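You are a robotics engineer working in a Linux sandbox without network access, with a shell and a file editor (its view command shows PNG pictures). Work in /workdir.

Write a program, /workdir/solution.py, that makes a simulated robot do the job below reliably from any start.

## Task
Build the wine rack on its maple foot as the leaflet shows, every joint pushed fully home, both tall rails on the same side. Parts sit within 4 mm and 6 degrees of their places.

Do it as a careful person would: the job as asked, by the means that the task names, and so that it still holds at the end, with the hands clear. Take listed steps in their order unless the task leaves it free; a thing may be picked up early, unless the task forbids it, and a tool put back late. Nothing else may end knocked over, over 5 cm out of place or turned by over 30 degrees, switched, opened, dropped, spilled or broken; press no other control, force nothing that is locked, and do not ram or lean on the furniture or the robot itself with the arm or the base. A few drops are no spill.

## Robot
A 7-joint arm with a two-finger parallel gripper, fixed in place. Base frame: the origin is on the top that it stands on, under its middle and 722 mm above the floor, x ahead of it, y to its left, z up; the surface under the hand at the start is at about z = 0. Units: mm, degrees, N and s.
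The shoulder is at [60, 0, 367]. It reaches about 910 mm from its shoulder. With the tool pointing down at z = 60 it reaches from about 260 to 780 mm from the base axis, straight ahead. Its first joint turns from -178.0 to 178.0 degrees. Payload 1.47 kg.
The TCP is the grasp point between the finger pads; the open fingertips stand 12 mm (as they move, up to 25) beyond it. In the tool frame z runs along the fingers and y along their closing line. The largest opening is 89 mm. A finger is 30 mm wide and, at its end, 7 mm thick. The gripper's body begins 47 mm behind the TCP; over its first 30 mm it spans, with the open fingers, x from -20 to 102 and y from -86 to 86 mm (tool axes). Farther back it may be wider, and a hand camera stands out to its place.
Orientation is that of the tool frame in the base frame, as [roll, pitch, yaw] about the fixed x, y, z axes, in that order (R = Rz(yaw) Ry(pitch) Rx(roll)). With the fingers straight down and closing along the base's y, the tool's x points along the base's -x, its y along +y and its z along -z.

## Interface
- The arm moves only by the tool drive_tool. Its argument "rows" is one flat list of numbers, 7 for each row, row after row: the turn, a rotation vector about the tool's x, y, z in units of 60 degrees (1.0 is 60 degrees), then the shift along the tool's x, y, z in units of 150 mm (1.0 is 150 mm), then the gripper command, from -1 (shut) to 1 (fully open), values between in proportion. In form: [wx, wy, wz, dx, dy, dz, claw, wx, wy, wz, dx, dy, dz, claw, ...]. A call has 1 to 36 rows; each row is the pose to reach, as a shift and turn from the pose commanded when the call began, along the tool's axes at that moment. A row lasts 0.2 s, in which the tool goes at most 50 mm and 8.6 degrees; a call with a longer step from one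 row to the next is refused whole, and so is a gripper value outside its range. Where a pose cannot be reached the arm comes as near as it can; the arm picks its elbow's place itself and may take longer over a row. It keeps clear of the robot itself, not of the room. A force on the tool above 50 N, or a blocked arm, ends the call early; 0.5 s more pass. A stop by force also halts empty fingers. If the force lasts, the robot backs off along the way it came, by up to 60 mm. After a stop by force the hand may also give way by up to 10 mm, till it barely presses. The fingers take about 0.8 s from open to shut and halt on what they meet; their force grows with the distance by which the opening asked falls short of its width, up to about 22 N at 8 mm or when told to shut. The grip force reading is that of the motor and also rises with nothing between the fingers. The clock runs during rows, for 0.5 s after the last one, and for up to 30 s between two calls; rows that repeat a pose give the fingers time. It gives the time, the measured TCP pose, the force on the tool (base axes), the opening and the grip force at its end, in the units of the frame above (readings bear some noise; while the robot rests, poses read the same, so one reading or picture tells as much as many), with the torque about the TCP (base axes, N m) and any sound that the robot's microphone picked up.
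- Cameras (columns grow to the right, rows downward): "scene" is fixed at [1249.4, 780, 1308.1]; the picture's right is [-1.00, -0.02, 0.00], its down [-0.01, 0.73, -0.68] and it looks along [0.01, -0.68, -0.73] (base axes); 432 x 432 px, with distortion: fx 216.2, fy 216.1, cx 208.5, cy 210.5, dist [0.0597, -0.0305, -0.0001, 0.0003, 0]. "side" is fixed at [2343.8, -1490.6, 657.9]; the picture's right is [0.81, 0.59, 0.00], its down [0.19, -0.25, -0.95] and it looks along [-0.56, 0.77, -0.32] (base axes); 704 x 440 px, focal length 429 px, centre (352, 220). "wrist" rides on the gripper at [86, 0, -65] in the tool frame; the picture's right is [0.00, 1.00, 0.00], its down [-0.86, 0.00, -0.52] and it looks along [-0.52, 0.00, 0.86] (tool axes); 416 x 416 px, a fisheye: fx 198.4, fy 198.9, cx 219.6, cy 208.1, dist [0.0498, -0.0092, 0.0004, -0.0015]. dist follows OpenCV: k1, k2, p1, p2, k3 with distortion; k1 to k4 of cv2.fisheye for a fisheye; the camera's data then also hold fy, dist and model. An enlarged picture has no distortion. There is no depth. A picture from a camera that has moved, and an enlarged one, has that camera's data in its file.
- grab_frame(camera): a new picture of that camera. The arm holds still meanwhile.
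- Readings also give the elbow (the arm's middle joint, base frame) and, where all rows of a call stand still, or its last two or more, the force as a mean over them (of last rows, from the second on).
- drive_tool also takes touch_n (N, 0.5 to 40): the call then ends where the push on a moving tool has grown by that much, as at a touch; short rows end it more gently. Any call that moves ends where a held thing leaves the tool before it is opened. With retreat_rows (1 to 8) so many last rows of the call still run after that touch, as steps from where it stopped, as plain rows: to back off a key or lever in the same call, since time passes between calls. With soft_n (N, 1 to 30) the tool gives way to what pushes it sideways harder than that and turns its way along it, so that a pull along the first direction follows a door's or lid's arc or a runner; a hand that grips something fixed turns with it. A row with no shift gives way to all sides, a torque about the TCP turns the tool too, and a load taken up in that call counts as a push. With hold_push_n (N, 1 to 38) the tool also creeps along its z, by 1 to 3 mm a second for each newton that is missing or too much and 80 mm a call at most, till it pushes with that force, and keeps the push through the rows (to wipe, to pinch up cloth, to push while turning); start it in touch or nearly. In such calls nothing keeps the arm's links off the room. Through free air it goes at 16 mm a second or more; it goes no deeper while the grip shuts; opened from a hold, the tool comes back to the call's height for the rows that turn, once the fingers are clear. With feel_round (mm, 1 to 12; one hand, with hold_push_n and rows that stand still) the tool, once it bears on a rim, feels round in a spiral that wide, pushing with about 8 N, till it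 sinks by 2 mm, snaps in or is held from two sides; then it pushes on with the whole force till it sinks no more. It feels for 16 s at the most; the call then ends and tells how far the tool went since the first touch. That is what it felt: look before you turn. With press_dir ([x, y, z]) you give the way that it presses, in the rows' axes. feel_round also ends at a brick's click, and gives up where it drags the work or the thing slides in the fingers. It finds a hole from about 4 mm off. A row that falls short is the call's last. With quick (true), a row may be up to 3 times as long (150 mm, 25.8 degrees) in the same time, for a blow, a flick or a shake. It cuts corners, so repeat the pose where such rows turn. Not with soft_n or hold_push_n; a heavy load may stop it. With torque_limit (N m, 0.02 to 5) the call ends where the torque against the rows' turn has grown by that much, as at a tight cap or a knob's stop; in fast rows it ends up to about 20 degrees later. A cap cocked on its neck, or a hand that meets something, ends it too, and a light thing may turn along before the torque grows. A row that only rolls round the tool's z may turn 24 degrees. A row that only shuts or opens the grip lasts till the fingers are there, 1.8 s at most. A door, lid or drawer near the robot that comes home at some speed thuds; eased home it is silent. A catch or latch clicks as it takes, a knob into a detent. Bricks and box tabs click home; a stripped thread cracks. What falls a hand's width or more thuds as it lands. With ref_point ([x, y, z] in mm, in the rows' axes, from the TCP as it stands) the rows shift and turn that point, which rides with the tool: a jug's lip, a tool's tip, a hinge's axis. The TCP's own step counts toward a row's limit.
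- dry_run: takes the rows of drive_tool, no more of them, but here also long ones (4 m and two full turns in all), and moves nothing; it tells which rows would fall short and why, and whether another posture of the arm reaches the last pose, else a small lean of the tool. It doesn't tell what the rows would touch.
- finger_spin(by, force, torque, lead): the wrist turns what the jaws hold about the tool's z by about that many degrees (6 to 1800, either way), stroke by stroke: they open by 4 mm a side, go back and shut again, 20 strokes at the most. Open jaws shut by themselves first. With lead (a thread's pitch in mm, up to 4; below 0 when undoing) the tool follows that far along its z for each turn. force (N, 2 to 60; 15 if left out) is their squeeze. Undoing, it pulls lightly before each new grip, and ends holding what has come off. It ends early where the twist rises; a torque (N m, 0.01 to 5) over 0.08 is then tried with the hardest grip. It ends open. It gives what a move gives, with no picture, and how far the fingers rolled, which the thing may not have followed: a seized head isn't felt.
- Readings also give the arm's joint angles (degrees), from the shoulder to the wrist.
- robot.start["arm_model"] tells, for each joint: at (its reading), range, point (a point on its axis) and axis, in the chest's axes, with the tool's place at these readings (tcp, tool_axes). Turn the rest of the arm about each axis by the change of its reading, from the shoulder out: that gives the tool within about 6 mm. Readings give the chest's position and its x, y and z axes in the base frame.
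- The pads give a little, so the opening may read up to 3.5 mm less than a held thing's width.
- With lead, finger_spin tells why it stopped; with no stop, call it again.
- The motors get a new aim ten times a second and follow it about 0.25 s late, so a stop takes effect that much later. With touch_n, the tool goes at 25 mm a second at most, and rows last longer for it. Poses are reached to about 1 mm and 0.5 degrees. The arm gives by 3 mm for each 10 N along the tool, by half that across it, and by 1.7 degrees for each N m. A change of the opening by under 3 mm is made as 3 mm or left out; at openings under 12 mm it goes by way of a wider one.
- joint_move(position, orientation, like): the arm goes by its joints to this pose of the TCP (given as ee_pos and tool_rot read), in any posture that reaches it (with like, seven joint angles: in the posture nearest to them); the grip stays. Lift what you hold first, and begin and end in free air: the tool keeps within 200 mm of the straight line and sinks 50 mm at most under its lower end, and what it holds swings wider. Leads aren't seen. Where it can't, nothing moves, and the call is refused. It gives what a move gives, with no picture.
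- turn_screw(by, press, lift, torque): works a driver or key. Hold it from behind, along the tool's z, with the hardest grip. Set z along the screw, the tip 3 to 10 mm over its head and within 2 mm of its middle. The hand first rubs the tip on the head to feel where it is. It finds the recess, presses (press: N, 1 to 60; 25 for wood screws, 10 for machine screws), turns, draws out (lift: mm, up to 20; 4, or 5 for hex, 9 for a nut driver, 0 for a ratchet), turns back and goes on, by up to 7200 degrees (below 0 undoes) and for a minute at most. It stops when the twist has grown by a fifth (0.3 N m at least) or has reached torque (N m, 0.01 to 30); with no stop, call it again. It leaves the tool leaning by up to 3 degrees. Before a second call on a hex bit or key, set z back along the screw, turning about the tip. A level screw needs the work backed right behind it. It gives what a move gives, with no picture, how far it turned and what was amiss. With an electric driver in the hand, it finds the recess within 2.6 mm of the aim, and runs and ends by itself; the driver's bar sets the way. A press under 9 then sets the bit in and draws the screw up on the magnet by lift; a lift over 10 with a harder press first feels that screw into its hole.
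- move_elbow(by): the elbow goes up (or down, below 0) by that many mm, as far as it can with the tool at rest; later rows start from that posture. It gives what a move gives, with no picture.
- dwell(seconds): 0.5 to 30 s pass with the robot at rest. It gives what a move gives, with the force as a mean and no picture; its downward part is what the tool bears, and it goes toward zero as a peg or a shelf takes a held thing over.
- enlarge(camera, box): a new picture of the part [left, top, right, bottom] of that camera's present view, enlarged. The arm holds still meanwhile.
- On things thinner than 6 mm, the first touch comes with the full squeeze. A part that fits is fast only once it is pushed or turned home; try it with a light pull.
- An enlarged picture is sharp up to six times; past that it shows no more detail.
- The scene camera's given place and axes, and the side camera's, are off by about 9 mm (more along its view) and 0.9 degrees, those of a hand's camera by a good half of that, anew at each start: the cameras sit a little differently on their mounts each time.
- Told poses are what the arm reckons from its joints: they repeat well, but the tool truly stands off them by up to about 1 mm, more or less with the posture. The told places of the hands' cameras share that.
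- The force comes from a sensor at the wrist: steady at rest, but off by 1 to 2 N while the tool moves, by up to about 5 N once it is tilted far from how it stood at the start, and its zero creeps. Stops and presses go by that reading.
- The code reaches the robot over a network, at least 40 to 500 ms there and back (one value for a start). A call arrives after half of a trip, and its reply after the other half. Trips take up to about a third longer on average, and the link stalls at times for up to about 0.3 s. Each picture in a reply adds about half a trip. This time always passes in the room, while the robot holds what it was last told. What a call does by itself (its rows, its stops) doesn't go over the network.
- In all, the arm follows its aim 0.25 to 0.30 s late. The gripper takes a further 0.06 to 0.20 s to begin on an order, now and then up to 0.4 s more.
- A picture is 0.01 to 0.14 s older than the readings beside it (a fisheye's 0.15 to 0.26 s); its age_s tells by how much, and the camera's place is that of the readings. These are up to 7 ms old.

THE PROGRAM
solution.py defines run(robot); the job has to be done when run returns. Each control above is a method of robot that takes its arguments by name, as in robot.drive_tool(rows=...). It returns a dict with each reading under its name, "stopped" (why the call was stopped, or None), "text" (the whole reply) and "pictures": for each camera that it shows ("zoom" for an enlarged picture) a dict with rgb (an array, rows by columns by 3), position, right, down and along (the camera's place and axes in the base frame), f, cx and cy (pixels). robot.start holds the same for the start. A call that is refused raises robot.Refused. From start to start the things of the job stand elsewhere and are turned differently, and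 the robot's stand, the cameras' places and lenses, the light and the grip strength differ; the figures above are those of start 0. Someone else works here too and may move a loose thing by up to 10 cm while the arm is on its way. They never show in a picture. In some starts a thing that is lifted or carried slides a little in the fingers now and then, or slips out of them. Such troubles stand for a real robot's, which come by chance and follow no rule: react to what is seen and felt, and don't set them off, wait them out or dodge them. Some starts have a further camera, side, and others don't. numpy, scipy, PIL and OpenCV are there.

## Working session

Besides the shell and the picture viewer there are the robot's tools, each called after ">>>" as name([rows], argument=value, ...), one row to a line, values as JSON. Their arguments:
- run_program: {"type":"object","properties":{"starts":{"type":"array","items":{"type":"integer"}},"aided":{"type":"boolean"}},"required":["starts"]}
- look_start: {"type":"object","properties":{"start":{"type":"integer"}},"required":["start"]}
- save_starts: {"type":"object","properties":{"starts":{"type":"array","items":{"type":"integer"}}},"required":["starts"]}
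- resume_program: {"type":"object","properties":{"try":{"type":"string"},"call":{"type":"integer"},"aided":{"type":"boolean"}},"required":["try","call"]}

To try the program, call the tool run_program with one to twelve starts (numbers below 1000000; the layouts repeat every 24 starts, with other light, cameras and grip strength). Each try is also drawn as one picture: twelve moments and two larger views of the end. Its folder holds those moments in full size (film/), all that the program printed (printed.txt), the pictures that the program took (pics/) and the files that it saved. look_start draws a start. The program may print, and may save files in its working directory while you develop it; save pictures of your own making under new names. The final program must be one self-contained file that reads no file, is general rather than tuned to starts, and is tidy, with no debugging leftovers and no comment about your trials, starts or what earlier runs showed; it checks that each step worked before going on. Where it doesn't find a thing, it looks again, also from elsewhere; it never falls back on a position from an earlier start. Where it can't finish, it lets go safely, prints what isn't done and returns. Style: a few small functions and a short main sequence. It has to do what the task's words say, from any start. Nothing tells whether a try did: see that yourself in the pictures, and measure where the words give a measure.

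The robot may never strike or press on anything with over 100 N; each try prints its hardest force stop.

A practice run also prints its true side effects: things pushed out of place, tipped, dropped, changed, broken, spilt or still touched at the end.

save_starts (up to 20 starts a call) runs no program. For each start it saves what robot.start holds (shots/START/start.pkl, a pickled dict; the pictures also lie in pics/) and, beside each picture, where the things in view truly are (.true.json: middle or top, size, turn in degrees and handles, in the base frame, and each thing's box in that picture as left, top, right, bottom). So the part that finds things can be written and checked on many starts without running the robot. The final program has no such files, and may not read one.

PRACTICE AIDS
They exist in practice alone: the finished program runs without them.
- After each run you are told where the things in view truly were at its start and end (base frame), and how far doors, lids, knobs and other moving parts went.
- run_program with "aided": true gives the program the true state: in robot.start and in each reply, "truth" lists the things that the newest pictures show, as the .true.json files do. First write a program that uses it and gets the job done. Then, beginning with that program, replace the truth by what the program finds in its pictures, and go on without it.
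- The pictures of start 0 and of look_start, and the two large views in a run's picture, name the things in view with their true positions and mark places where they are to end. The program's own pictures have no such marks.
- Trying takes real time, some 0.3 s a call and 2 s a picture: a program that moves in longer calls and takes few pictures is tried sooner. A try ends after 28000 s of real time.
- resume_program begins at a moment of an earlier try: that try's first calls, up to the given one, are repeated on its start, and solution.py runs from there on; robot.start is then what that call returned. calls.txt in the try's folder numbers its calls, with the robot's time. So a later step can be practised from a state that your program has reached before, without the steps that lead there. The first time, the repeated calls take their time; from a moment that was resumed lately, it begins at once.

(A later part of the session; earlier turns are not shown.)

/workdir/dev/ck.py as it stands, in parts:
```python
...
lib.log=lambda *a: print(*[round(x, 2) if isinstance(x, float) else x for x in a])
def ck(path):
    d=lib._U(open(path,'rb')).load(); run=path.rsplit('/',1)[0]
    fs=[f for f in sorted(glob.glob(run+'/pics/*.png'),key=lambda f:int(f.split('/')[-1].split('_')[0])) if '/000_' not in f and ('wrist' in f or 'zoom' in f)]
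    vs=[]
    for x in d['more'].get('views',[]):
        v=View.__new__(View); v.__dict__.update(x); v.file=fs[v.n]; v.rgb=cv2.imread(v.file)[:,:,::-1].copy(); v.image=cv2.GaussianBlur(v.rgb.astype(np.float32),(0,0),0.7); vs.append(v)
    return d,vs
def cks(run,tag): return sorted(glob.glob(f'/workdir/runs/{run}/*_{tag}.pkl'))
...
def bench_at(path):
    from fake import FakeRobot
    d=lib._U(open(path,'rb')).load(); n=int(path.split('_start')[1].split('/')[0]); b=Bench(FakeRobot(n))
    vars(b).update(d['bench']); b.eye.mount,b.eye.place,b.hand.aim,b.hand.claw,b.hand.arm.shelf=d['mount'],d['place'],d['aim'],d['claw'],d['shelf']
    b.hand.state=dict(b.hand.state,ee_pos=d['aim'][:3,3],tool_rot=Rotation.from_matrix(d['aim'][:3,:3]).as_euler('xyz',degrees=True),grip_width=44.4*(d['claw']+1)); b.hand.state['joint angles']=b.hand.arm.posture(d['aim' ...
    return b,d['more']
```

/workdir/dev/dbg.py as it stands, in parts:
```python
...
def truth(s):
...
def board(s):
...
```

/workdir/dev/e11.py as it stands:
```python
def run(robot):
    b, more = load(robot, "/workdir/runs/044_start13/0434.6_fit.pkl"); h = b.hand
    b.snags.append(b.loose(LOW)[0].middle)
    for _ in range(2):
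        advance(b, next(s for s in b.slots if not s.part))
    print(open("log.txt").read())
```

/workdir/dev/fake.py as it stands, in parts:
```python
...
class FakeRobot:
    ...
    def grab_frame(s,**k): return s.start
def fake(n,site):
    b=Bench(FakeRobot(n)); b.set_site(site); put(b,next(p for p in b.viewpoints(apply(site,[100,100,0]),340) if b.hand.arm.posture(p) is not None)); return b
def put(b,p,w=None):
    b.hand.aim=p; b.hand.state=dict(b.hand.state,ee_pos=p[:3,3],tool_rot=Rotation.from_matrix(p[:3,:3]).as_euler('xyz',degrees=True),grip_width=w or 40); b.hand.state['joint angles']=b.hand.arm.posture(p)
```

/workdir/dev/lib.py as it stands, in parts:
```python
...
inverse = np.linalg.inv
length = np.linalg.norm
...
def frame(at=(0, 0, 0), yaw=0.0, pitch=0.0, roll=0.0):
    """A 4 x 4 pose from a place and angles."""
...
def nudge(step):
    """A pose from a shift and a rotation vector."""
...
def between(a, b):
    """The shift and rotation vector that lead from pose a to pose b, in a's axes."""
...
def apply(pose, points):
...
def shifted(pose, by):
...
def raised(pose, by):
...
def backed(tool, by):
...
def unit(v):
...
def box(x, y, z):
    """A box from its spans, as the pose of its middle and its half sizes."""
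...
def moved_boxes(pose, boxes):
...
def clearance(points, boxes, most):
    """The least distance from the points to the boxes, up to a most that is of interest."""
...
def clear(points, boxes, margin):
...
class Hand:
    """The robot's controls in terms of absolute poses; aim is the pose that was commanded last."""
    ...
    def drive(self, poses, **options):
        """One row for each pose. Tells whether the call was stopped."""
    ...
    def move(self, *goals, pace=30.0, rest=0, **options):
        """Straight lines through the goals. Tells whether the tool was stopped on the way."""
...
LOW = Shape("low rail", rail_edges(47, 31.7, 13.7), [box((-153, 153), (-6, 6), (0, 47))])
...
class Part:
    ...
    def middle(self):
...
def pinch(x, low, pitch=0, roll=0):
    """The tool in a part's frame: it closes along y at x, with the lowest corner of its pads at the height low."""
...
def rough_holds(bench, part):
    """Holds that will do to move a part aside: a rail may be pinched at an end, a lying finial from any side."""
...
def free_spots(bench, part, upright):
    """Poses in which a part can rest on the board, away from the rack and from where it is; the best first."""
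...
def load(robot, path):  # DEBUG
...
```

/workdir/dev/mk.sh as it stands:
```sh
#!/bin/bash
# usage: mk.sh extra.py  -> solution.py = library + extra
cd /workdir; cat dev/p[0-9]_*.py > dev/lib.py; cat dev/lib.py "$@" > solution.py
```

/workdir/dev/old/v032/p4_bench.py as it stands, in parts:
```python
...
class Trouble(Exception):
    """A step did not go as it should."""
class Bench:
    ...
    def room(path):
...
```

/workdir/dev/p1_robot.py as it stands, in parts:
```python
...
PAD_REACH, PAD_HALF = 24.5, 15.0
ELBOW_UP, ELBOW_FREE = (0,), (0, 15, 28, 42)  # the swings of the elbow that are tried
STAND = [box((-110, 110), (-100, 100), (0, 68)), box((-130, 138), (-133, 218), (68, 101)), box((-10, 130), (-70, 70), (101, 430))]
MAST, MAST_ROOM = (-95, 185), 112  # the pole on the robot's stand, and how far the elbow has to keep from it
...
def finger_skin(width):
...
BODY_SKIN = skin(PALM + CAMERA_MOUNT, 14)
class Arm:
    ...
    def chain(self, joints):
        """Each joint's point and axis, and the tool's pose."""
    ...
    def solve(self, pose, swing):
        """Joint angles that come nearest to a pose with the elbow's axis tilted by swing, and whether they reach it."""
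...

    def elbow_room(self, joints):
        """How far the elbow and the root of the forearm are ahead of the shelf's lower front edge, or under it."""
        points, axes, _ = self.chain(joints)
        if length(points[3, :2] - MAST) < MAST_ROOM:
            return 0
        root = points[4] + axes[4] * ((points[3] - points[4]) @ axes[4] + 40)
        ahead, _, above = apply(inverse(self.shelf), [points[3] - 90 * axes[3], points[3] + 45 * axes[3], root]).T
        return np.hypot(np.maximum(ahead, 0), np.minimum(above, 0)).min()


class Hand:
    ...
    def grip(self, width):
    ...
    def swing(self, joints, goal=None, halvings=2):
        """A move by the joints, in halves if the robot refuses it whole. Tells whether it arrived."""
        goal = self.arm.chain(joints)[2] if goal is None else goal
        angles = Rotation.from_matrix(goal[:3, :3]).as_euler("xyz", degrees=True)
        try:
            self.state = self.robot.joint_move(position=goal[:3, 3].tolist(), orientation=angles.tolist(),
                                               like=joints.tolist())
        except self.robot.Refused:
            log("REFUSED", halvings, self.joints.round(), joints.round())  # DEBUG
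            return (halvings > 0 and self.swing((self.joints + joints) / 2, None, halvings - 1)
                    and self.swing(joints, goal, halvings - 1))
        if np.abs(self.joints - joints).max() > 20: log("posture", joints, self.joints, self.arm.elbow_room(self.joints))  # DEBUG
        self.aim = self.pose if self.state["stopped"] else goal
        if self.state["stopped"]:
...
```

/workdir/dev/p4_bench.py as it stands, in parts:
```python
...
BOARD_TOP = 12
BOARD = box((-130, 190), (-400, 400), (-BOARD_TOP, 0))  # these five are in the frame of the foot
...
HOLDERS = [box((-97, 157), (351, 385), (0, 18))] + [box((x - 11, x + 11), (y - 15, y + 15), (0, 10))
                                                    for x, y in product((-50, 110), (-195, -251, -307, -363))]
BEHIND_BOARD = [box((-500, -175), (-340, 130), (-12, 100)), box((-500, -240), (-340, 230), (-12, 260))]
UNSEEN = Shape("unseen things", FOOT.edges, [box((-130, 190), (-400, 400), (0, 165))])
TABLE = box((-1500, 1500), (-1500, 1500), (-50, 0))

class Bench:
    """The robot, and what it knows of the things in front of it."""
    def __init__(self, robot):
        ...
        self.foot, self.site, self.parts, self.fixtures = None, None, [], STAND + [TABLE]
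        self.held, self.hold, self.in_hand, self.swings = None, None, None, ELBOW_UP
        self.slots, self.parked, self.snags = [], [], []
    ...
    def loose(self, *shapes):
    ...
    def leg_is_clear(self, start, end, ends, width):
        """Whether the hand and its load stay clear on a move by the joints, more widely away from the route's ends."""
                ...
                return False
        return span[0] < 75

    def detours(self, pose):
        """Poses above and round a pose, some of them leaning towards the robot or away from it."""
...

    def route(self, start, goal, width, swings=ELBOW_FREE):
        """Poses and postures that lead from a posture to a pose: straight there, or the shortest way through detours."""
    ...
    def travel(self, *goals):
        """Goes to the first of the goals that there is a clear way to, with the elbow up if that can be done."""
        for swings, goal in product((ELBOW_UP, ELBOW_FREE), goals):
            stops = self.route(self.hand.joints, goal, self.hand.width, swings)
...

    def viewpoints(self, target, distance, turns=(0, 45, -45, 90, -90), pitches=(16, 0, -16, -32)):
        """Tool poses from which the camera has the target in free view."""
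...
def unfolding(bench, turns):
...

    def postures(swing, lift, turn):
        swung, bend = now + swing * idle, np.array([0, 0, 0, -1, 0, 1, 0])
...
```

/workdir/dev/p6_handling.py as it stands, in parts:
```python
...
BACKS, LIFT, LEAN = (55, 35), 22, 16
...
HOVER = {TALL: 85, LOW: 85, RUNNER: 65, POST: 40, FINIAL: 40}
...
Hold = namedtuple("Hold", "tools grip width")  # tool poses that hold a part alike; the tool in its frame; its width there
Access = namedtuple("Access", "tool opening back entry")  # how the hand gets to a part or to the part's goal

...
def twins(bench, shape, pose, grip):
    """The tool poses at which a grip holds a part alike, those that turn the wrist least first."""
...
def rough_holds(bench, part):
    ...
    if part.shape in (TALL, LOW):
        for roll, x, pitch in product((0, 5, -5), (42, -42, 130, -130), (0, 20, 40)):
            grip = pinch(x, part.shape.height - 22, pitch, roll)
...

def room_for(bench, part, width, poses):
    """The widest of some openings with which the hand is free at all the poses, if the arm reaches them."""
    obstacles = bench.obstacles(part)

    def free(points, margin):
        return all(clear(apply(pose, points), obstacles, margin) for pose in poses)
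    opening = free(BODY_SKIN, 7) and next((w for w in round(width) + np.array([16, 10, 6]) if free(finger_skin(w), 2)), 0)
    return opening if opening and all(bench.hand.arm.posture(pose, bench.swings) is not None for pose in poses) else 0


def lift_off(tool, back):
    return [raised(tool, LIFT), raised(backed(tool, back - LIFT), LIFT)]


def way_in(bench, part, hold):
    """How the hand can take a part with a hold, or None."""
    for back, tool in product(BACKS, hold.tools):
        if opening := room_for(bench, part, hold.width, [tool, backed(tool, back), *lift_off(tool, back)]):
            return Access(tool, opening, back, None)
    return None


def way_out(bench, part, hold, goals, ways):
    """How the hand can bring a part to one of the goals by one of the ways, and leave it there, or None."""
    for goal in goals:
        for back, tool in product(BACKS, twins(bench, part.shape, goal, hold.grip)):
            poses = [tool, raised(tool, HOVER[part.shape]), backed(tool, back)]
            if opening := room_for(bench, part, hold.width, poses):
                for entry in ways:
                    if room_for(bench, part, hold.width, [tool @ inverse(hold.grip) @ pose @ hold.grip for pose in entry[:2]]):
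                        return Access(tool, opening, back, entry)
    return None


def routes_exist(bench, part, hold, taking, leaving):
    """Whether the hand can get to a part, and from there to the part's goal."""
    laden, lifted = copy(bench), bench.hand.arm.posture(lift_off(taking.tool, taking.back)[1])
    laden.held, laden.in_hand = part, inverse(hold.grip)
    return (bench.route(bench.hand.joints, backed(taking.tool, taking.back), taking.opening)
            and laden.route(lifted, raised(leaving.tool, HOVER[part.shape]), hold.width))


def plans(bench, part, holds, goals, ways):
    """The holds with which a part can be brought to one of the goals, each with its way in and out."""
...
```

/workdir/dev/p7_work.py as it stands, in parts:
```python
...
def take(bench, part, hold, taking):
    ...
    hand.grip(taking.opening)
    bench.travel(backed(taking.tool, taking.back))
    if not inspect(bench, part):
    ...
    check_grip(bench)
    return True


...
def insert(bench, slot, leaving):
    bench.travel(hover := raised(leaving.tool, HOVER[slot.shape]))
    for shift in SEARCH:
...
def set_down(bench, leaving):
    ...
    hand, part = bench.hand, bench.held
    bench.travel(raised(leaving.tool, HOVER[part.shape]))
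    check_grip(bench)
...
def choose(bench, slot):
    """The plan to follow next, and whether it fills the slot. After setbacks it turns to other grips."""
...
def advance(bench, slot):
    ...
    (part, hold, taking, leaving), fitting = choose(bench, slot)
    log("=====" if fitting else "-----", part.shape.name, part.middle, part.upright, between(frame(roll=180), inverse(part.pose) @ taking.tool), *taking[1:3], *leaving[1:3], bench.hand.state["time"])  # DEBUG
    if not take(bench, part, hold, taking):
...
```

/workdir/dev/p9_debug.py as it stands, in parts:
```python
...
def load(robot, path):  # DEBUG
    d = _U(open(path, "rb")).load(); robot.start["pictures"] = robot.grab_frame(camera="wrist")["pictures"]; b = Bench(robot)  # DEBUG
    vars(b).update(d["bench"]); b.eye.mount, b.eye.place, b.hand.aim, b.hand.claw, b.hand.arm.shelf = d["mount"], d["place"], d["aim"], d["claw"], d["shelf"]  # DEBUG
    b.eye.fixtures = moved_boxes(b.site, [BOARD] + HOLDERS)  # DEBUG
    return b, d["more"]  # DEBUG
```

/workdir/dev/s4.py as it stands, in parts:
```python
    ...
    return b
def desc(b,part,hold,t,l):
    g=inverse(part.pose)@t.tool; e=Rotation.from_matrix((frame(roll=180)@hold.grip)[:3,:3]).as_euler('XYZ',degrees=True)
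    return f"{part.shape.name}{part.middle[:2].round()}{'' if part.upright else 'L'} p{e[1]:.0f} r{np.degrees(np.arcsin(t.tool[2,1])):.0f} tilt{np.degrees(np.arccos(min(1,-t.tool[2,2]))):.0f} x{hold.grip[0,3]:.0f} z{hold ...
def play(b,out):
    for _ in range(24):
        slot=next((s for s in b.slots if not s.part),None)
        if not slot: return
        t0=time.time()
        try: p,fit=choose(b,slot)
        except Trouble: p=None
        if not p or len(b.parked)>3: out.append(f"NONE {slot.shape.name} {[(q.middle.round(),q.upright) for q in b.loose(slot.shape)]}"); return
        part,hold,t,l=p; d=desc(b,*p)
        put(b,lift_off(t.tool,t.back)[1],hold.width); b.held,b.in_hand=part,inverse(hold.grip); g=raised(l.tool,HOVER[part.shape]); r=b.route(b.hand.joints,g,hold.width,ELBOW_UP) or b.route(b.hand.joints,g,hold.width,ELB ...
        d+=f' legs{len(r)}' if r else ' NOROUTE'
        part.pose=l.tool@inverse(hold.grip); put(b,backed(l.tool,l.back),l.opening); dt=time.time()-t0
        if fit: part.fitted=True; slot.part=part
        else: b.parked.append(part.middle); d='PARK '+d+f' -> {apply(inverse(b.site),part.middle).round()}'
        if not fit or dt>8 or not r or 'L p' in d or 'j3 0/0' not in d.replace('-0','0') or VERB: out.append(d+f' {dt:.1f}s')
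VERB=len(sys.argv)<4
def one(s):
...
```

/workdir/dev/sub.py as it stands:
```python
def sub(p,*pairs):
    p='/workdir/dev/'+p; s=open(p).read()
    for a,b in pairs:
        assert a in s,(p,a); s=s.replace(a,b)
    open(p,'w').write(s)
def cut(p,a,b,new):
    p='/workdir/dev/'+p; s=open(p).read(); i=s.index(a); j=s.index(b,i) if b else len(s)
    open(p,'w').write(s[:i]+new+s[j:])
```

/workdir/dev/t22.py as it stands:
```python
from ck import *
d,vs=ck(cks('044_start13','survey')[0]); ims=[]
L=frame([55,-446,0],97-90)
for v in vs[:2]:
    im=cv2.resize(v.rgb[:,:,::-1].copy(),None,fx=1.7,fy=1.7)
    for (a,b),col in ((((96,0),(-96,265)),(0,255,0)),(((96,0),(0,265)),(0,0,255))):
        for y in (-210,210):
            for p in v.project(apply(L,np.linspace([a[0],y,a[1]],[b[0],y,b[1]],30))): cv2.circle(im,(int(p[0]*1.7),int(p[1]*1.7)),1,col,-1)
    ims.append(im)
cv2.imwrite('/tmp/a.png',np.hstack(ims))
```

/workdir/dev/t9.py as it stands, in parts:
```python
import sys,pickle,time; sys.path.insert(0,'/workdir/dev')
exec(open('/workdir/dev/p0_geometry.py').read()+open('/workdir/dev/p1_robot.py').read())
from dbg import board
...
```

View /tmp/a.png

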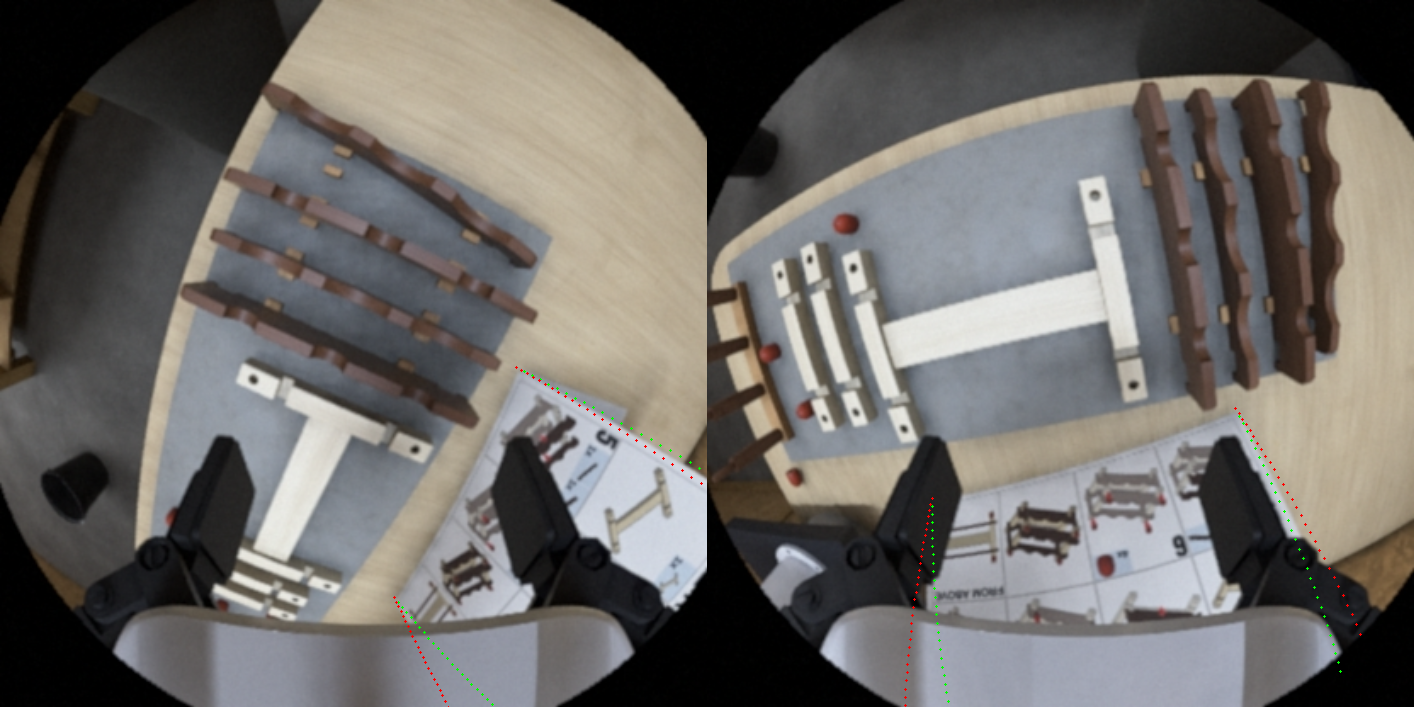

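```bash
cd /workdir/dev; python - <<'E'
import json,numpy as np,dbg
from lib import *
L=json.load(open('leaflets.json')); P=[]
for k,t in L.items():
    s=int(k); c,yaw,R=dbg.board(s%24); l=R.T@(np.array(t['centre'][:2])-c)+[30,0]
    f=frame([*l,0],t['yaw']-yaw-90); P.append(apply(f,[[96.5,y,0] for y in np.linspace(-210,210,43)]))
P=np.concatenate(P)
for y in range(-360,281,40):
    m=(P[:,1]>=y)&(P[:,1]<y+40); print(y,P[m,0].max().round() if m.any() else None,end='; ')
print()
for s in range(24):
    c,yaw,R=dbg.board(s)
    for t in dbg.truth(s):
        l=R.T@(np.array(t['centre'][:2])-c)+[30,0]
        if l[0]<-100 and 'leaf' not in t['name']: print(s,t['name'],l.round(),t['centre'][2],t['yaw']-yaw)
E
```

```text
-360 -267.0; -320 -148.0; -280 -154.0; -240 -156.0; -200 -153.0; -160 -157.0; -120 -158.0; -80 -158.0; -40 -159.0; 0 -157.0; 40 -153.0; 80 -152.0; 120 -162.0; 160 -164.0; 200 -179.0; 240 None; 280 None; 
0 red finial [-189.  274.] 12.0 25.0
2 red finial [-106.  211.] 27.0 2.0
3 red finial [-117.  237.] 27.0 133.0
4 red finial [-125.  248.] 27.0 41.0
7 red finial [-144.  159.] 15.0 89.0
7 red finial [-123.  251.] 27.0 -209.0
8 red finial [-142.  291.] 15.0 104.0
9 red finial [-124.  288.] 27.0 53.0
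9 red finial [-138.  410.] 15.0 100.0
11 red finial [-128.  290.] 27.0 55.0
12 red finial [-109.  229.] 27.0 -15.0
12 red finial [-129.  289.] 27.0 -80.0
13 red finial [-160.  410.] 12.0 -91.0
14 red finial [-144.  156.] 15.0 -66.0
15 red finial [-123.  333.] 27.0 21.0
16 red finial [-155.  196.] 12.0 -106.0
17 red finial [-108.  275.] 27.0 72.0
18 red finial [-157.  289.] 12.0 -118.0
20 red finial [-162.  379.] 12.0 -64.0
21 red finial [-124.  229.] 27.0 0.0
21 red finial [-185.  280.] 12.0 165.0
22 red finial [-129.  288.] 27.0 173.0
23 red finial [-156.  167.] 12.0 81.0
```

```bash
cd /workdir/dev; pkill -f s4.py; python - <<'E'
from sub import *
sub('p1_robot.py',('''ELBOW_UP, ELBOW_FREE = (0,), (0, 15, 28, 42)  # the swings of the elbow that are tried
''','''SWINGS = (0, -28, 28, -42, 42)  # how the elbow may be tilted aside, the best first
'''),('''        if np.abs(self.joints - joints).max() > 20: log''','''        if np.abs(self.joints - joints).max() > 12: log'''))
cut('p1_robot.py','    def posture','    def elbow_room','''    def posture(self, pose, swing=0):
        """Joint angles for a pose that keep the elbow off the shelf, or None."""
        joints, reached = self.solve(pose, swing)
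        return joints if reached and self.elbow_room(joints) > (70 if swing else 55) else None

    def swing_of(self, joints):
        tilt = np.degrees(self.chain(joints)[1][3, 2])
        return min(SWINGS, key=lambda swing: abs(swing - tilt))

''')
sub('p4_bench.py',('''BEHIND_BOARD = [box((-500, -175), (-340, 130), (-12, 100)), box((-500, -240), (-340, 230), (-12, 260))]''',
'''BEHIND_BOARD = [box((-500, x), (-340, y), (-12, z)) for x, y, z in ((-175, 130, 100), (-230, 230, 180), (-270, 230, 260))]'''),
('self.swings = None, None, None, ELBOW_UP','self.swing = None, None, None, 0'),
('''        return span[0] < 75
''','''        return True
'''))
cut('p4_bench.py','    def route(','    def viewpoints','''    def route(self, start, end, width):
        """Postures that lead from one posture to another: straight there, or the shortest clear way through detours."""
        arm, stops = self.hand.arm, [start, end]
        ends = np.array([arm.chain(joints)[2][:3, 3] for joints in stops])

        @lru_cache(maxsize=None)
        def passable(a, b):
            return self.leg_is_clear(stops[a], stops[b], ends, width)
        if not passable(1, 1):
            return None
        if passable(0, 1):
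            return [end]
        for origin in (start, end):
            for pose, swing in product(detours(arm, arm.chain(origin)[2]), {0, arm.swing_of(origin)}):
                if (joints := arm.posture(pose, swing)) is not None and self.leg_is_clear(joints, joints, ends, width):
                    stops.append(joints)
        places = np.array([[*arm.chain(joints)[2][:3, 3], *3 * joints] for joints in stops])
        costs = length(places[:, None] - places, axis=2) + 150
        for _ in range(600):
            before, path = dijkstra(costs, indices=0, return_predecessors=True)[1], [1]
            while path[0] > 0:
                path.insert(0, before[path[0]])
            if path[0] < 0:
                break
            blocked = next((leg for leg in zip(path, path[1:]) if not passable(*leg)), None)
            if not blocked:
                return [stops[i] for i in path[1:]]
            costs[blocked] = np.inf
        return None

    def travel(self, *goals, swings=SWINGS):
        """Goes to the first of the goals that there is a clear way to, with the elbow up if that can be done."""
        hand = self.hand
        for swing, goal in product(swings, goals):
            end = hand.arm.posture(goal, swing)
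            stops = end is not None and self.route(hand.joints, end, hand.width)
            if stops and all(hand.swing(joints) for joints in stops[:-1]) and hand.swing(end, goal):
                return
        raise Trouble("there is no clear way")

''')
cut('p4_bench.py','    def detours','    def route(','')
sub('p4_bench.py',('''class Bench:''','''def detours(arm, pose):
    """Poses above and round a pose, some of them leaning towards the robot or away from it."""
    tangent = unit(np.cross(Z, pose[:3, 3] - arm.shoulder))
    yield backed(pose, 60)
    for i, (x, y, z, lean) in enumerate(np.random.default_rng(0).uniform([-1, -1, 0, -1], 1, (70, 4))):
        leaning = nudge([0, 0, 0, *tangent * lean * 25]) @ shifted(pose, -pose[:3, 3])
        yield shifted(leaning, pose[:3, 3] + (60 + 3 * i) * np.array([x, y, 1.2 * z]))


class Bench:'''))
sub('p6_handling.py',('''Access = namedtuple("Access", "tool opening back entry")''','''Access = namedtuple("Access", "tool opening back swing entry")'''))
cut('p6_handling.py','def room_for','def plans(bench','''def room_for(bench, part, width, poses):
    """The widest of some openings with which the hand is free at all the poses, and a swing of the elbow with which
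    the arm reaches them; or None."""
    obstacles, arm = bench.obstacles(part), bench.hand.arm

    def free(points, margin):
        return all(clear(apply(pose, points), obstacles, margin) for pose in poses)
    openings = (w for w in round(width) + np.array([16, 10, 6]) if free(finger_skin(w), 2))
    swings = (swing for swing in bench.swings if all(arm.posture(pose, swing) is not None for pose in poses))
    return next(zip(openings, swings), None) if free(BODY_SKIN, 7) else None


def lift_off(tool, back):
    return [raised(tool, LIFT), raised(backed(tool, back - LIFT), LIFT)]


def way_in(bench, part, hold):
    """How the hand can take a part with a hold, or None."""
    for back, tool in product(BACKS, hold.tools):
        if room := room_for(bench, part, hold.width, [backed(tool, back), tool, *lift_off(tool, back)]):
            return Access(tool, room[0], back, room[1], None)
    return None


def way_out(bench, part, hold, goals, ways):
    """How the hand can bring a part to one of the goals by one of the ways, and leave it there, or None."""
    for goal in goals:
        for back, tool, entry in product(BACKS, twins(bench, part.shape, goal, hold.grip), ways):
            entering = [tool @ inverse(hold.grip) @ pose @ hold.grip for pose in entry[:2]]
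            if room := room_for(bench, part, hold.width, [raised(tool, HOVER[part.shape]), backed(tool, back), tool, *entering]):
                return Access(tool, room[0], back, room[1], entry)
    return None


def routes_exist(bench, part, hold, taking, leaving):
    """Whether the hand can get to a part, and from there to the part's goal."""
    laden, posture = copy(bench), bench.hand.arm.posture
    laden.held, laden.in_hand = part, inverse(hold.grip)
    near, lifted = (posture(pose, taking.swing) for pose in (backed(taking.tool, taking.back), lift_off(taking.tool, taking.back)[1]))
    hover = posture(raised(leaving.tool, HOVER[part.shape]), leaving.swing)
    return bench.route(bench.hand.joints, near, taking.opening) and laden.route(lifted, hover, hold.width)


''')
sub('p4_bench.py',('self.swing = None, None, None, 0','self.swings = None, None, None, SWINGS'))
sub('p7_work.py',('bench.travel(backed(taking.tool, taking.back))','bench.travel(backed(taking.tool, taking.back), swings=[taking.swing])'),
('bench.travel(hover := raised(leaving.tool, HOVER[slot.shape]))','hover = raised(leaving.tool, HOVER[slot.shape])\n    bench.travel(hover, swings=[leaving.swing])'),
('bench.travel(raised(leaving.tool, HOVER[part.shape]))','bench.travel(raised(leaving.tool, HOVER[part.shape]), swings=[leaving.swing])'),
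('(ELBOW_UP, ELBOW_FREE)','(SWINGS[:1], SWINGS)'),('*taking[1:3], *leaving[1:3]','*taking[1:4], *leaving[1:4]'))
sub('p9_debug.py',('''; b.eye.mount, b.eye.place, b.hand.aim''','''; b.swings = SWINGS; b.eye.mount, b.eye.place, b.hand.aim'''))
sub('ck.py',("b.hand.state['joint angles']=b.hand.arm.posture(d['aim'])","b.hand.state['joint angles']=anyp(b.hand.arm,d['aim']); b.swings=SWINGS; b.fixtures=STAND+[TABLE]+moved_boxes(b.site,[BOARD]+HOLDERS+BEHIND_BOARD)"),("def ck(path)","def anyp(arm,p): return next((j for s in SWINGS if (j:=arm.posture(p,s)) is not None),arm.solve(p,0)[0])\ndef ck(path)"))
sub('p9_debug.py',('''    b.eye.fixtures = moved_boxes(b.site, [BOARD] + HOLDERS)  # DEBUG''','''    b.eye.fixtures = moved_boxes(b.site, [BOARD] + HOLDERS); b.fixtures = STAND + [TABLE] + moved_boxes(b.site, [BOARD] + HOLDERS + BEHIND_BOARD)  # DEBUG'''))
sub('fake.py',("def put(b,p,w=None):","def put(b,p,w=None,s=0):"),("b.hand.arm.posture(p)\n","b.hand.arm.posture(p,s)\n"))
cut('s4.py','def desc','VERB=','''def desc(b,part,hold,t,l):
    g=inverse(part.pose)@t.tool; e=Rotation.from_matrix((frame(roll=180)@hold.grip)[:3,:3]).as_euler('XYZ',degrees=True)
    return f"{part.shape.name}{part.middle[:2].round()}{'' if part.upright else 'L'} p{e[1]:.0f} r{np.degrees(np.arcsin(t.tool[2,1])):.0f} x{hold.grip[0,3]:.0f} z{hold.grip[2,3]:.0f} o{t.opening}/{l.opening} b{t.back}/{l.back} sw {t.swing}/{l.swing}"
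def play(b,out):
    for _ in range(24):
        slot=next((s for s in b.slots if not s.part),None)
        if not slot: return
        t0=time.time()
        try: p,fit=choose(b,slot)
        except Trouble: p=None
        if not p or len(b.parked)>3: out.append(f"NONE {slot.shape.name} {[(q.middle.round(),q.upright) for q in b.loose(slot.shape)]}"); return
        part,hold,t,l=p; d=desc(b,*p); dt=time.time()-t0
        put(b,lift_off(t.tool,t.back)[1],hold.width,t.swing); b.held,b.in_hand=part,inverse(hold.grip); g=raised(l.tool,HOVER[part.shape]); r=b.route(b.hand.joints,b.hand.arm.posture(g,l.swing),hold.width); b.held=None
        d+=f' legs{len(r)}' if r else ' NOROUTE'
        part.pose=l.tool@inverse(hold.grip); put(b,backed(l.tool,l.back),l.opening,l.swing)
        if fit: part.fitted=True; slot.part=part
        else: b.parked.append(part.middle); d='PARK '+d+f' -> {apply(inverse(b.site),part.middle).round()}'
        if not fit or dt>8 or not r or 'L p' in d or t.swing or l.swing or VERB: out.append(d+f' {dt:.1f}s')
''')
E
grep -n "ELBOW_\|\.posture(" p[0-9]_*.py | grep -v "^p1" | cut -c1-110; ./mk.sh dev/e11.py;  export OMP_NUM_THREADS=1 OPENBLAS_NUM_THREADS=1; python -W ignore t22.py 2>&1 | tail -3; (timeout 1500 python -W ignore s4.py 5 1 $(seq 2 4) $(seq 6 23) 0 > /tmp/s4.txt 2>&1 &)
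```

```text
p4_bench.py:85:                if (joints := arm.posture(pose, swing)) is not None and self.leg_is_clear(joint
p4_bench.py:105:            end = hand.arm.posture(goal, swing)
p6_handling.py:131:    swings = (swing for swing in bench.swings if all(arm.posture(pose, swing) is not None f
```

>>> resume_program(try="044_start13", call=310)

```text
start 13: the program crashed; ended at 461 s after 14 calls; force stops 0; side effects: none; picture: runs/051_start13/film.png
truly, at the start (base frame, mm): tall notched rail middle [375.0, -585.0, 45.0], turned 180.0 degrees; low scalloped rail middle [375.0, -641.0, 35.0], turned 180.0 degrees; notched maple runner middle [375.0, -200.0, 25.0], turned 90.0 degrees; tall notched rail middle [375.0, -697.0, 45.0], turned 180.0 degrees; low scalloped rail middle [389.0, -767.0, 37.0], turned -9.0 degrees; notched maple runner middle [375.0, -143.0, 25.0], turned 90.0 degrees; turned walnut post middle [480.0, -22.0, 89.0], turned 90.0 degrees; red finial middle [295.0, -100.0, 27.0], turned 92.0 degrees; turned walnut post middle [410.0, -22.0, 89.0], turned 90.0 degrees; red finial middle [383.0, -65.0, 27.0], turned -59.0 degrees; turned walnut post middle [340.0, -22.0, 89.0], turned 90.0 degrees; red finial middle [185.0, 20.0, 12.0], turned -91.0 degrees; turned walnut post middle [270.0, -22.0, 89.0], turned 90.0 degrees; red finial middle [492.0, -252.0, 27.0], turned 5.0 degrees
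truly, at the end (base frame, mm): tall notched rail middle [404.0, -385.0, 45.0], turned 90.0 degrees; low scalloped rail middle [284.0, -385.0, 35.0], turned 90.0 degrees; notched maple runner middle [344.0, -515.0, 146.0], turned 90.0 degrees; tall notched rail middle [404.0, -385.0, 166.0], turned -90.0 degrees; low scalloped rail middle [389.0, -763.0, 36.0], turned -9.0 degrees; notched maple runner middle [344.0, -255.0, 146.0], turned 90.0 degrees; turned walnut post middle [437.0, -515.0, 97.0], turned 30.0 degrees; turned walnut post middle [436.0, -255.0, 97.0], turned 75.0 degrees; red finial middle [383.0, -62.0, 27.0], turned -59.0 degrees; turned walnut post middle [251.0, -516.0, 97.0], turned 30.0 degrees; red finial middle [492.0, -249.0, 27.0], turned 5.0 degrees; maple rack foot middle [344.0, -385.0, 25.0], turned 90.0 degrees; wine rack parts board middle [374.0, -387.0, 15.0], turned 90.0 degrees; wine rack leaflet middle [55.0, -446.0, 133.0], turned 97.0 degrees
Traceback (most recent call last):
  File "solution.py", line 1348, in run
    advance(b, next(s for s in b.slots if not s.part))
    ~~~~~~~^^^^^^^^^^^^^^^^^^^^^^^^^^^^^^^^^^^^^^^^^^^
  File "solution.py", line 1285, in advance
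    if not take(bench, part, hold, taking):
           ~~~~^^^^^^^^^^^^^^^^^^^^^^^^^^^
  File "solution.py", line 1154, in take
    raise Trouble(f"a {part.shape.name} is caught where it stands")
<run_path>.Trouble: a low rail is caught where it stands
```

```bash
cd /workdir; cat runs/051_start13/log.txt | sed 's/  */ /g'; cd dev; sed -i 's/b.swings=ELBOW_UP/b.swings=(0,)/; s/arm.posture(tool,(0,))/arm.posture(tool)/; s/arm.posture(p,(0,))/arm.posture(p)/' t22.py; cat /tmp/s4.txt
```

```text
----- low rail [ 389.27 -765.72 35.5 ] True [ 44.81 5.03 -54.54 -47.9 -24.22 167.05] 32 55 0 32 55 0 434.9
inspect low rail [ 0.14 -0.11 0.35 -0. 0.18 0.2 ] 0.88
gripped 16.4 27.7 [0.8 0.1 1. ]
lifted 15.7 [ -0.9 -6.2 -14.3] None 455.6
```

```bash
cd /workdir/dev; cat > t22.py <<'E'
from ck import *
f=cks('044_start13','fit'); f=[x for x in f if '0434.6' in x][0]; b,_=bench_at(f); part=b.loose(LOW)[0]; arm=b.hand.arm; b.swings=(0,)
spots=free_spots(b,part,True)
for hold in islice(rough_holds(b,part),36):
    t=way_in(b,part,hold)
    if t: 
        l=way_out(b,part,hold,spots,[[]]); print(between(frame(roll=180),inverse(part.pose)@t.tool),t[1:3],l and l[1:3], l and bool(routes_exist(b,part,hold,t,l)))
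obs=b.obstacles(part)
for roll,x,pitch in product((-5,),(-130,-140),(20,30,35,40,50)):
    grip=pinch(x,25,pitch,roll)
    for tool in twins(b,LOW,part.pose,grip):
        if arm.posture(tool) is not None:
            P=(tool,backed(tool,35),*lift_off(tool,35))
            print(roll,x,pitch,tool[:3,3].round(),[None if (j:=arm.posture(p)) is None else j[[3,6]].round() for p in P],[round(clearance(apply(p,BODY_SKIN),obs,50)) for p in P],[round(clearance(apply(p,finger_skin(22)),obs,50)) for p in P])
E
python -W ignore t22.py; cat /tmp/s4.txt
```

```text
-5 -130 30 [ 259. -744.   66.] [array([ 33., -91.]), array([ 46., -95.]), array([ 37., -92.]), array([ 42., -93.])] [1, 14, 15, 25] [24, 43, 43, 50]
-5 -130 35 [ 257. -744.   66.] [array([ 35., -97.]), array([  47., -100.]), array([ 40., -97.]), array([ 44., -98.])] [0, 0, 4, 4] [24, 34, 42, 46]
-5 -130 40 [ 256. -744.   65.] [array([  36., -103.]), array([  47., -106.]), array([  41., -103.]), array([  44., -104.])] [0, 0, 0, 0] [24, 24, 38, 39]
-5 -130 50 [ 253. -744.   64.] [array([  32., -110.]), array([  45., -115.]), array([  38., -111.]), array([  42., -113.])] [0, 0, 0, 0] [9, 5, 21, 22]
-5 -140 30 [ 249. -743.   66.] [array([ 37., -93.]), array([ 48., -96.]), array([ 41., -93.]), array([ 44., -94.])] [0, 6, 14, 17] [24, 34, 45, 45]
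-5 -140 35 [ 247. -743.   66.] [array([ 39., -99.]), array([  49., -102.]), array([ 42., -99.]), array([  46., -100.])] [0, 0, 0, 0] [24, 26, 38, 38]
-5 -140 40 [ 246. -742.   65.] [array([  39., -104.]), array([  49., -107.]), array([  43., -104.]), array([  46., -105.])] [0, 0, 0, 0] [17, 17, 31, 31]
-5 -140 50 [ 243. -742.   64.] [array([  35., -112.]), array([  46., -116.]), array([  40., -112.]), array([  44., -114.])] [0, 0, 0, 0] [0, 0, 15, 15]
5 39s
   runner[296. 235.] p0 r0 x0 z28 o40/40 b55/55 sw 0/42 legs2 2.8s
```

```bash
cd /workdir/dev; pkill -f s4.py; python - <<'E'
from sub import *
sub('p4_bench.py',('''BEHIND_BOARD = [box((-500, x), (-340, y), (-12, z)) for x, y, z in ((-175, 130, 100), (-230, 230, 180), (-270, 230, 260))]''',
'''BEHIND_BOARD = moved_boxes(frame([-162, 0, -BOARD_TOP], pitch=-27),  # where the leaflet may lean
                           [box((-250, 0), (-340, 130), (0, 300)), box((-250, -45), (130, 230), (0, 320))])'''))
E
./mk.sh dev/e11.py;  export OMP_NUM_THREADS=1 OPENBLAS_NUM_THREADS=1; python -W ignore t22.py; (timeout 1500 python -W ignore s4.py 5 1 $(seq 2 4) $(seq 6 23) 0 > /tmp/s4.txt 2>&1 &)
```

```text
-5 -130 30 [ 259. -744.   66.] [array([ 33., -91.]), array([ 46., -95.]), array([ 37., -92.]), array([ 42., -93.])] [35, 34, 45, 45] [24, 50, 43, 50]
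-5 -130 35 [ 257. -744.   66.] [array([ 35., -97.]), array([  47., -100.]), array([ 40., -97.]), array([ 44., -98.])] [15, 14, 27, 27] [24, 50, 42, 50]
-5 -130 40 [ 256. -744.   65.] [array([  36., -103.]), array([  47., -106.]), array([  41., -103.]), array([  44., -104.])] [0, 0, 3, 3] [24, 50, 42, 50]
-5 -130 50 [ 253. -744.   64.] [array([  32., -110.]), array([  45., -115.]), array([  38., -111.]), array([  42., -113.])] [0, 0, 0, 0] [24, 32, 41, 50]
-5 -140 30 [ 249. -743.   66.] [array([ 37., -93.]), array([ 48., -96.]), array([ 41., -93.]), array([ 44., -94.])] [26, 25, 36, 36] [24, 50, 46, 50]
-5 -140 35 [ 247. -743.   66.] [array([ 39., -99.]), array([  49., -102.]), array([ 42., -99.]), array([  46., -100.])] [6, 7, 19, 19] [24, 50, 46, 50]
-5 -140 40 [ 246. -742.   65.] [array([  39., -104.]), array([  49., -107.]), array([  43., -104.]), array([  46., -105.])] [0, 0, 0, 0] [24, 46, 46, 50]
-5 -140 50 [ 243. -742.   64.] [array([  35., -112.]), array([  46., -116.]), array([  40., -112.]), array([  44., -114.])] [0, 0, 0, 0] [24, 23, 46, 42]
```

```bash
cd /workdir/dev; python - <<'E'
from sub import *
sub('p6_handling.py',('product((0, 5, -5), (42, -42, 130, -130), (0, 20, 40))','product((0, 5, -5, 9, -9), (42, -42, 132, -132), (0, 15, 32))'))
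E
./mk.sh dev/e11.py; python -W ignore t22.py | head -3
```

```text
[134.81   1.54 -53.62 -49.19  -7.49 171.55] (np.int64(28), 55) (np.int64(28), 55) True
-5 -130 30 [ 259. -744.   66.] [array([ 33., -91.]), array([ 46., -95.]), array([ 37., -92.]), array([ 42., -93.])] [35, 34, 45, 45] [24, 50, 43, 50]
-5 -130 35 [ 257. -744.   66.] [array([ 35., -97.]), array([  47., -100.]), array([ 40., -97.]), array([ 44., -98.])] [15, 14, 27, 27] [24, 50, 42, 50]
```

>>> resume_program(try="044_start13", call=310)

```text
start 13: the program crashed; ended at 457 s after 14 calls; force stops 0; side effects: none; picture: runs/052_start13/film.png
truly, at the start (base frame, mm): tall notched rail middle [375.0, -585.0, 45.0], turned 180.0 degrees; low scalloped rail middle [375.0, -641.0, 35.0], turned 180.0 degrees; notched maple runner middle [375.0, -200.0, 25.0], turned 90.0 degrees; tall notched rail middle [375.0, -697.0, 45.0], turned 180.0 degrees; low scalloped rail middle [389.0, -767.0, 37.0], turned -9.0 degrees; notched maple runner middle [375.0, -143.0, 25.0], turned 90.0 degrees; turned walnut post middle [480.0, -22.0, 89.0], turned 90.0 degrees; red finial middle [295.0, -100.0, 27.0], turned 92.0 degrees; turned walnut post middle [410.0, -22.0, 89.0], turned 90.0 degrees; red finial middle [383.0, -65.0, 27.0], turned -59.0 degrees; turned walnut post middle [340.0, -22.0, 89.0], turned 90.0 degrees; red finial middle [185.0, 20.0, 12.0], turned -91.0 degrees; turned walnut post middle [270.0, -22.0, 89.0], turned 90.0 degrees; red finial middle [492.0, -252.0, 27.0], turned 5.0 degrees
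truly, at the end (base frame, mm): tall notched rail middle [404.0, -384.0, 45.0], turned 90.0 degrees; low scalloped rail middle [284.0, -384.0, 35.0], turned 90.0 degrees; notched maple runner middle [344.0, -514.0, 146.0], turned 90.0 degrees; tall notched rail middle [403.0, -384.0, 166.0], turned -90.0 degrees; low scalloped rail middle [387.0, -762.0, 36.0], turned -9.0 degrees; notched maple runner middle [344.0, -254.0, 146.0], turned 90.0 degrees; turned walnut post middle [437.0, -514.0, 97.0], turned 30.0 degrees; turned walnut post middle [437.0, -254.0, 97.0], turned 75.0 degrees; red finial middle [384.0, -61.0, 27.0], turned -59.0 degrees; turned walnut post middle [250.0, -514.0, 97.0], turned 30.0 degrees; red finial middle [492.0, -248.0, 27.0], turned 5.0 degrees; wine rack leaflet middle [55.0, -446.0, 133.0], turned 97.0 degrees; maple rack foot middle [343.0, -384.0, 25.0], turned 90.0 degrees; wine rack parts board middle [374.0, -386.0, 15.0], turned 90.0 degrees
Traceback (most recent call last):
  File "solution.py", line 1349, in run
    advance(b, next(s for s in b.slots if not s.part))
    ~~~~~~~^^^^^^^^^^^^^^^^^^^^^^^^^^^^^^^^^^^^^^^^^^^
  File "solution.py", line 1286, in advance
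    if not take(bench, part, hold, taking):
           ~~~~^^^^^^^^^^^^^^^^^^^^^^^^^^^
  File "solution.py", line 1155, in take
    raise Trouble(f"a {part.shape.name} is caught where it stands")
<run_path>.Trouble: a low rail is caught where it stands
```

```bash
cd /workdir; cat runs/052_start13/log.txt | sed 's/  */ /g'; cat runs/052_start13/calls.txt | tail -14 | tr '\n' ';'; cd dev; cat > t23.py <<'E'
from ck import *
fs=sorted(glob.glob('/workdir/runs/052_start13/pics/*zoom.png'))[-2:]
ims=[cv2.resize(cv2.imread(f),(600,600),interpolation=cv2.INTER_CUBIC) for f in fs]
cv2.imwrite('/tmp/a.png',np.hstack(ims))
E
python -W ignore t23.py; cat /tmp/s4.txt
```

```text
----- low rail [ 389.27 -765.72 35.5 ] True [134.81 1.54 -53.62 -49.19 -7.49 171.55] 28 55 0 28 55 0 434.9
inspect low rail [ 0.35 0.54 0.25 -0. 0.06 -0.05] 0.96
gripped 12.9 27.7 [ 1.1 -5.4 0. ]
lifted 12.2 [ -1.7 -6.7 -15.2] None 452.0
311 435.1 s grab_frame;312 438.8 s drive_tool;313 440.4 s joint_move;314 443.7 s joint_move;315 444.8 s dwell;316 444.9 s enlarge;317 445.1 s enlarge;318 446.1 s drive_tool;319 448.7 s drive_tool;320 450.8 s drive_tool;321 452.0 s drive_tool;322 453.3 s drive_tool;323 456.1 s drive_tool;324 457.2 s drive_tool;5 38s
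   runner[296. 235.] p0 r0 x0 z28 o40/40 b55/55 sw 0/42 legs2 4.0s
```

View /tmp/a.png

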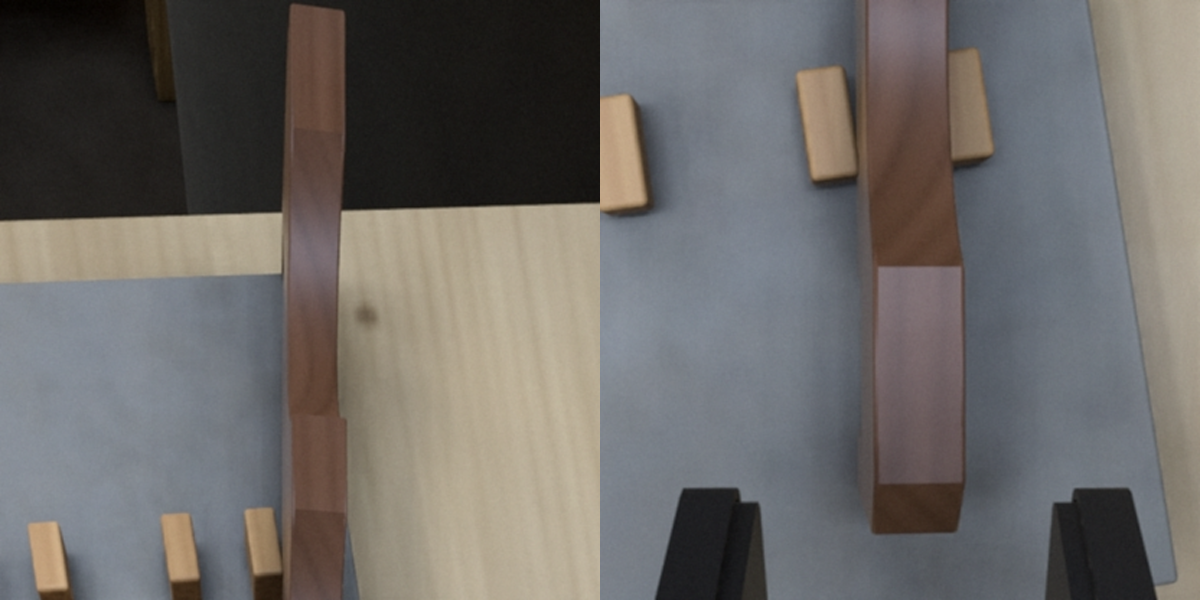

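```bash
cd /workdir && cat > dev/e11.py <<'E'
def run(robot):
    robot.start["pictures"] = robot.grab_frame(camera="wrist")["pictures"]
    h = Hand(robot); h.claw = 28 / 44.4 - 1
    tool = h.pose; idle = h.force; m0 = np.array(h.state["moment"])
    def say(t): print(t, h.width, h.force - idle, np.array(h.state["moment"]) - m0, h.pose[:3, 3] - tool[:3, 3], between(tool, h.pose)[3:], h.joints[3], str(h.state["stopped"])[:40])
    h.grip(0); say("grip")
    h.drive([h.aim] * 8, soft_n=1.5); say("soft"); print(h.state["text"][-300:])
    for dz in (3, 3, 3, 3, 5, 5):
        h.aim = h.pose
        h.move(raised(h.aim, dz), pace=1, rest=2, soft_n=1.5); say(dz)
E
dev/mk.sh dev/e11.py
```

```text
(no output)
```

>>> resume_program(try="052_start13", call=319)

```text
start 13: the program ran to its end; ended at 458 s after 9 calls; force stops 0; side effects: wr body1 is still touched; picture: runs/053_start13/film.png
truly, at the start (base frame, mm): tall notched rail middle [375.0, -585.0, 45.0], turned 180.0 degrees; low scalloped rail middle [375.0, -641.0, 35.0], turned 180.0 degrees; notched maple runner middle [375.0, -200.0, 25.0], turned 90.0 degrees; tall notched rail middle [375.0, -697.0, 45.0], turned 180.0 degrees; low scalloped rail middle [389.0, -767.0, 37.0], turned -9.0 degrees; notched maple runner middle [375.0, -143.0, 25.0], turned 90.0 degrees; turned walnut post middle [480.0, -22.0, 89.0], turned 90.0 degrees; red finial middle [295.0, -100.0, 27.0], turned 92.0 degrees; turned walnut post middle [410.0, -22.0, 89.0], turned 90.0 degrees; red finial middle [383.0, -65.0, 27.0], turned -59.0 degrees; turned walnut post middle [340.0, -22.0, 89.0], turned 90.0 degrees; red finial middle [185.0, 20.0, 12.0], turned -91.0 degrees; turned walnut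 post middle [270.0, -22.0, 89.0], turned 90.0 degrees; red finial middle [492.0, -252.0, 27.0], turned 5.0 degrees
truly, at the end (base frame, mm): tall notched rail middle [404.0, -388.0, 45.0], turned 90.0 degrees; low scalloped rail middle [284.0, -388.0, 35.0], turned 90.0 degrees; notched maple runner middle [345.0, -518.0, 146.0], turned 90.0 degrees; tall notched rail middle [404.0, -388.0, 166.0], turned -90.0 degrees; low scalloped rail middle [389.0, -766.0, 36.0], turned -9.0 degrees; notched maple runner middle [344.0, -258.0, 146.0], turned 90.0 degrees; turned walnut post middle [438.0, -518.0, 97.0], turned 30.0 degrees; turned walnut post middle [437.0, -258.0, 97.0], turned 75.0 degrees; red finial middle [383.0, -65.0, 27.0], turned -59.0 degrees; turned walnut post middle [251.0, -519.0, 97.0], turned 30.0 degrees; red finial middle [492.0, -252.0, 27.0], turned 5.0 degrees; wine rack leaflet middle [55.0, -446.0, 133.0], turned 97.0 degrees; maple rack foot middle [344.0, -388.0, 25.0], turned 90.0 degrees; wine rack parts board middle [375.0, -390.0, 15.0], turned 90.0 degrees
grip 12.9 [ 1.  -5.  -0.3] [ 0.27 -0.05 -0.08] [-0.1  0.1  0.6] [ 0.14 -0.04  0.42] 34.6 None
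soft 12.2 [-0.4 -5.2  0.1] [0.23 0.04 0.09] [-0.1 -0.4  0.8] [ 1.11 -0.19  1.09] 24.5 None
7.2, -293.1, 326.7]
out of reach, approached as far as the arm can: row 6 (row 6: the arm is stretched; short by 0.0 mm and 0.0 degrees)
joints allow a turn about the tool's z of: [110.0, -90.0]
chest position: [-0.0, 0.1, 367.0]
chest axes: [[1.0, 0.0, 0.0], [0.0, 1.0, 0.0001], [0.0, -0.0001, 1.0]]
3 12.2 [ 0.4 -6.6  0. ] [0.19 0.01 0.04] [-0.1 -0.3  0.8] [ 1.11 -0.19  1.09] 25.2 None
3 12.2 [ 0.9 -8.3 -1.1] [0.17 0.   0.06] [-0.1 -0.2  0.9] [ 1.07 -0.19  1.01] 26.4 None
3 12.2 [ 1.1 -7.8 -0.9] [0.14 0.04 0.04] [-0.1 -0.2  1. ] [ 1.07 -0.19  1.01] 26.4 None
3 12.2 [ 1.1 -9.7 -2.4] [0.1  0.13 0.03] [-0.5  0.4  1.1] [ 1.31 -0.3   1.25] 23.3 None
5 12.2 [ 1.1 -9.1 -1.6] [ 0.11 -0.01  0.06] [-0.5  0.3  1. ] [ 1.31 -0.3   1.25] 23.3 None
5 12.2 [  1.2 -10.2  -3.3] [ 0.09 -0.04  0.08] [-0.5  0.3  1.2] [ 1.31 -0.4   1.25] 23.6 None
```

```bash
cd /workdir && cat > dev/e11.py <<'E'
def run(robot):
    robot.start["pictures"] = robot.grab_frame(camera="wrist")["pictures"]
    h = Hand(robot); h.claw = 32 / 44.4 - 1
    tool = h.pose; idle = h.force; m0 = np.array(h.state["moment"])
    def say(t): print(t, h.width, h.force - idle, np.array(h.state["moment"]) - m0, h.pose[:3, 3] - tool[:3, 3], h.aim[:3, 3] - tool[:3, 3], h.joints[3], str(h.state["stopped"])[:40])
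    h.grip(0); say("grip")
    for dz in (0, 0, 2, 2, 2, 2, 2, 2, 2, 2, 2, 2, 2, 2):
        f = h.force - idle
        h.move(shifted(h.aim, [0.15 * f[0], 0.15 * (f[1] - 1), dz]), rest=3); say(dz)
E
dev/mk.sh dev/e11.py
```

```text
(no output)
```

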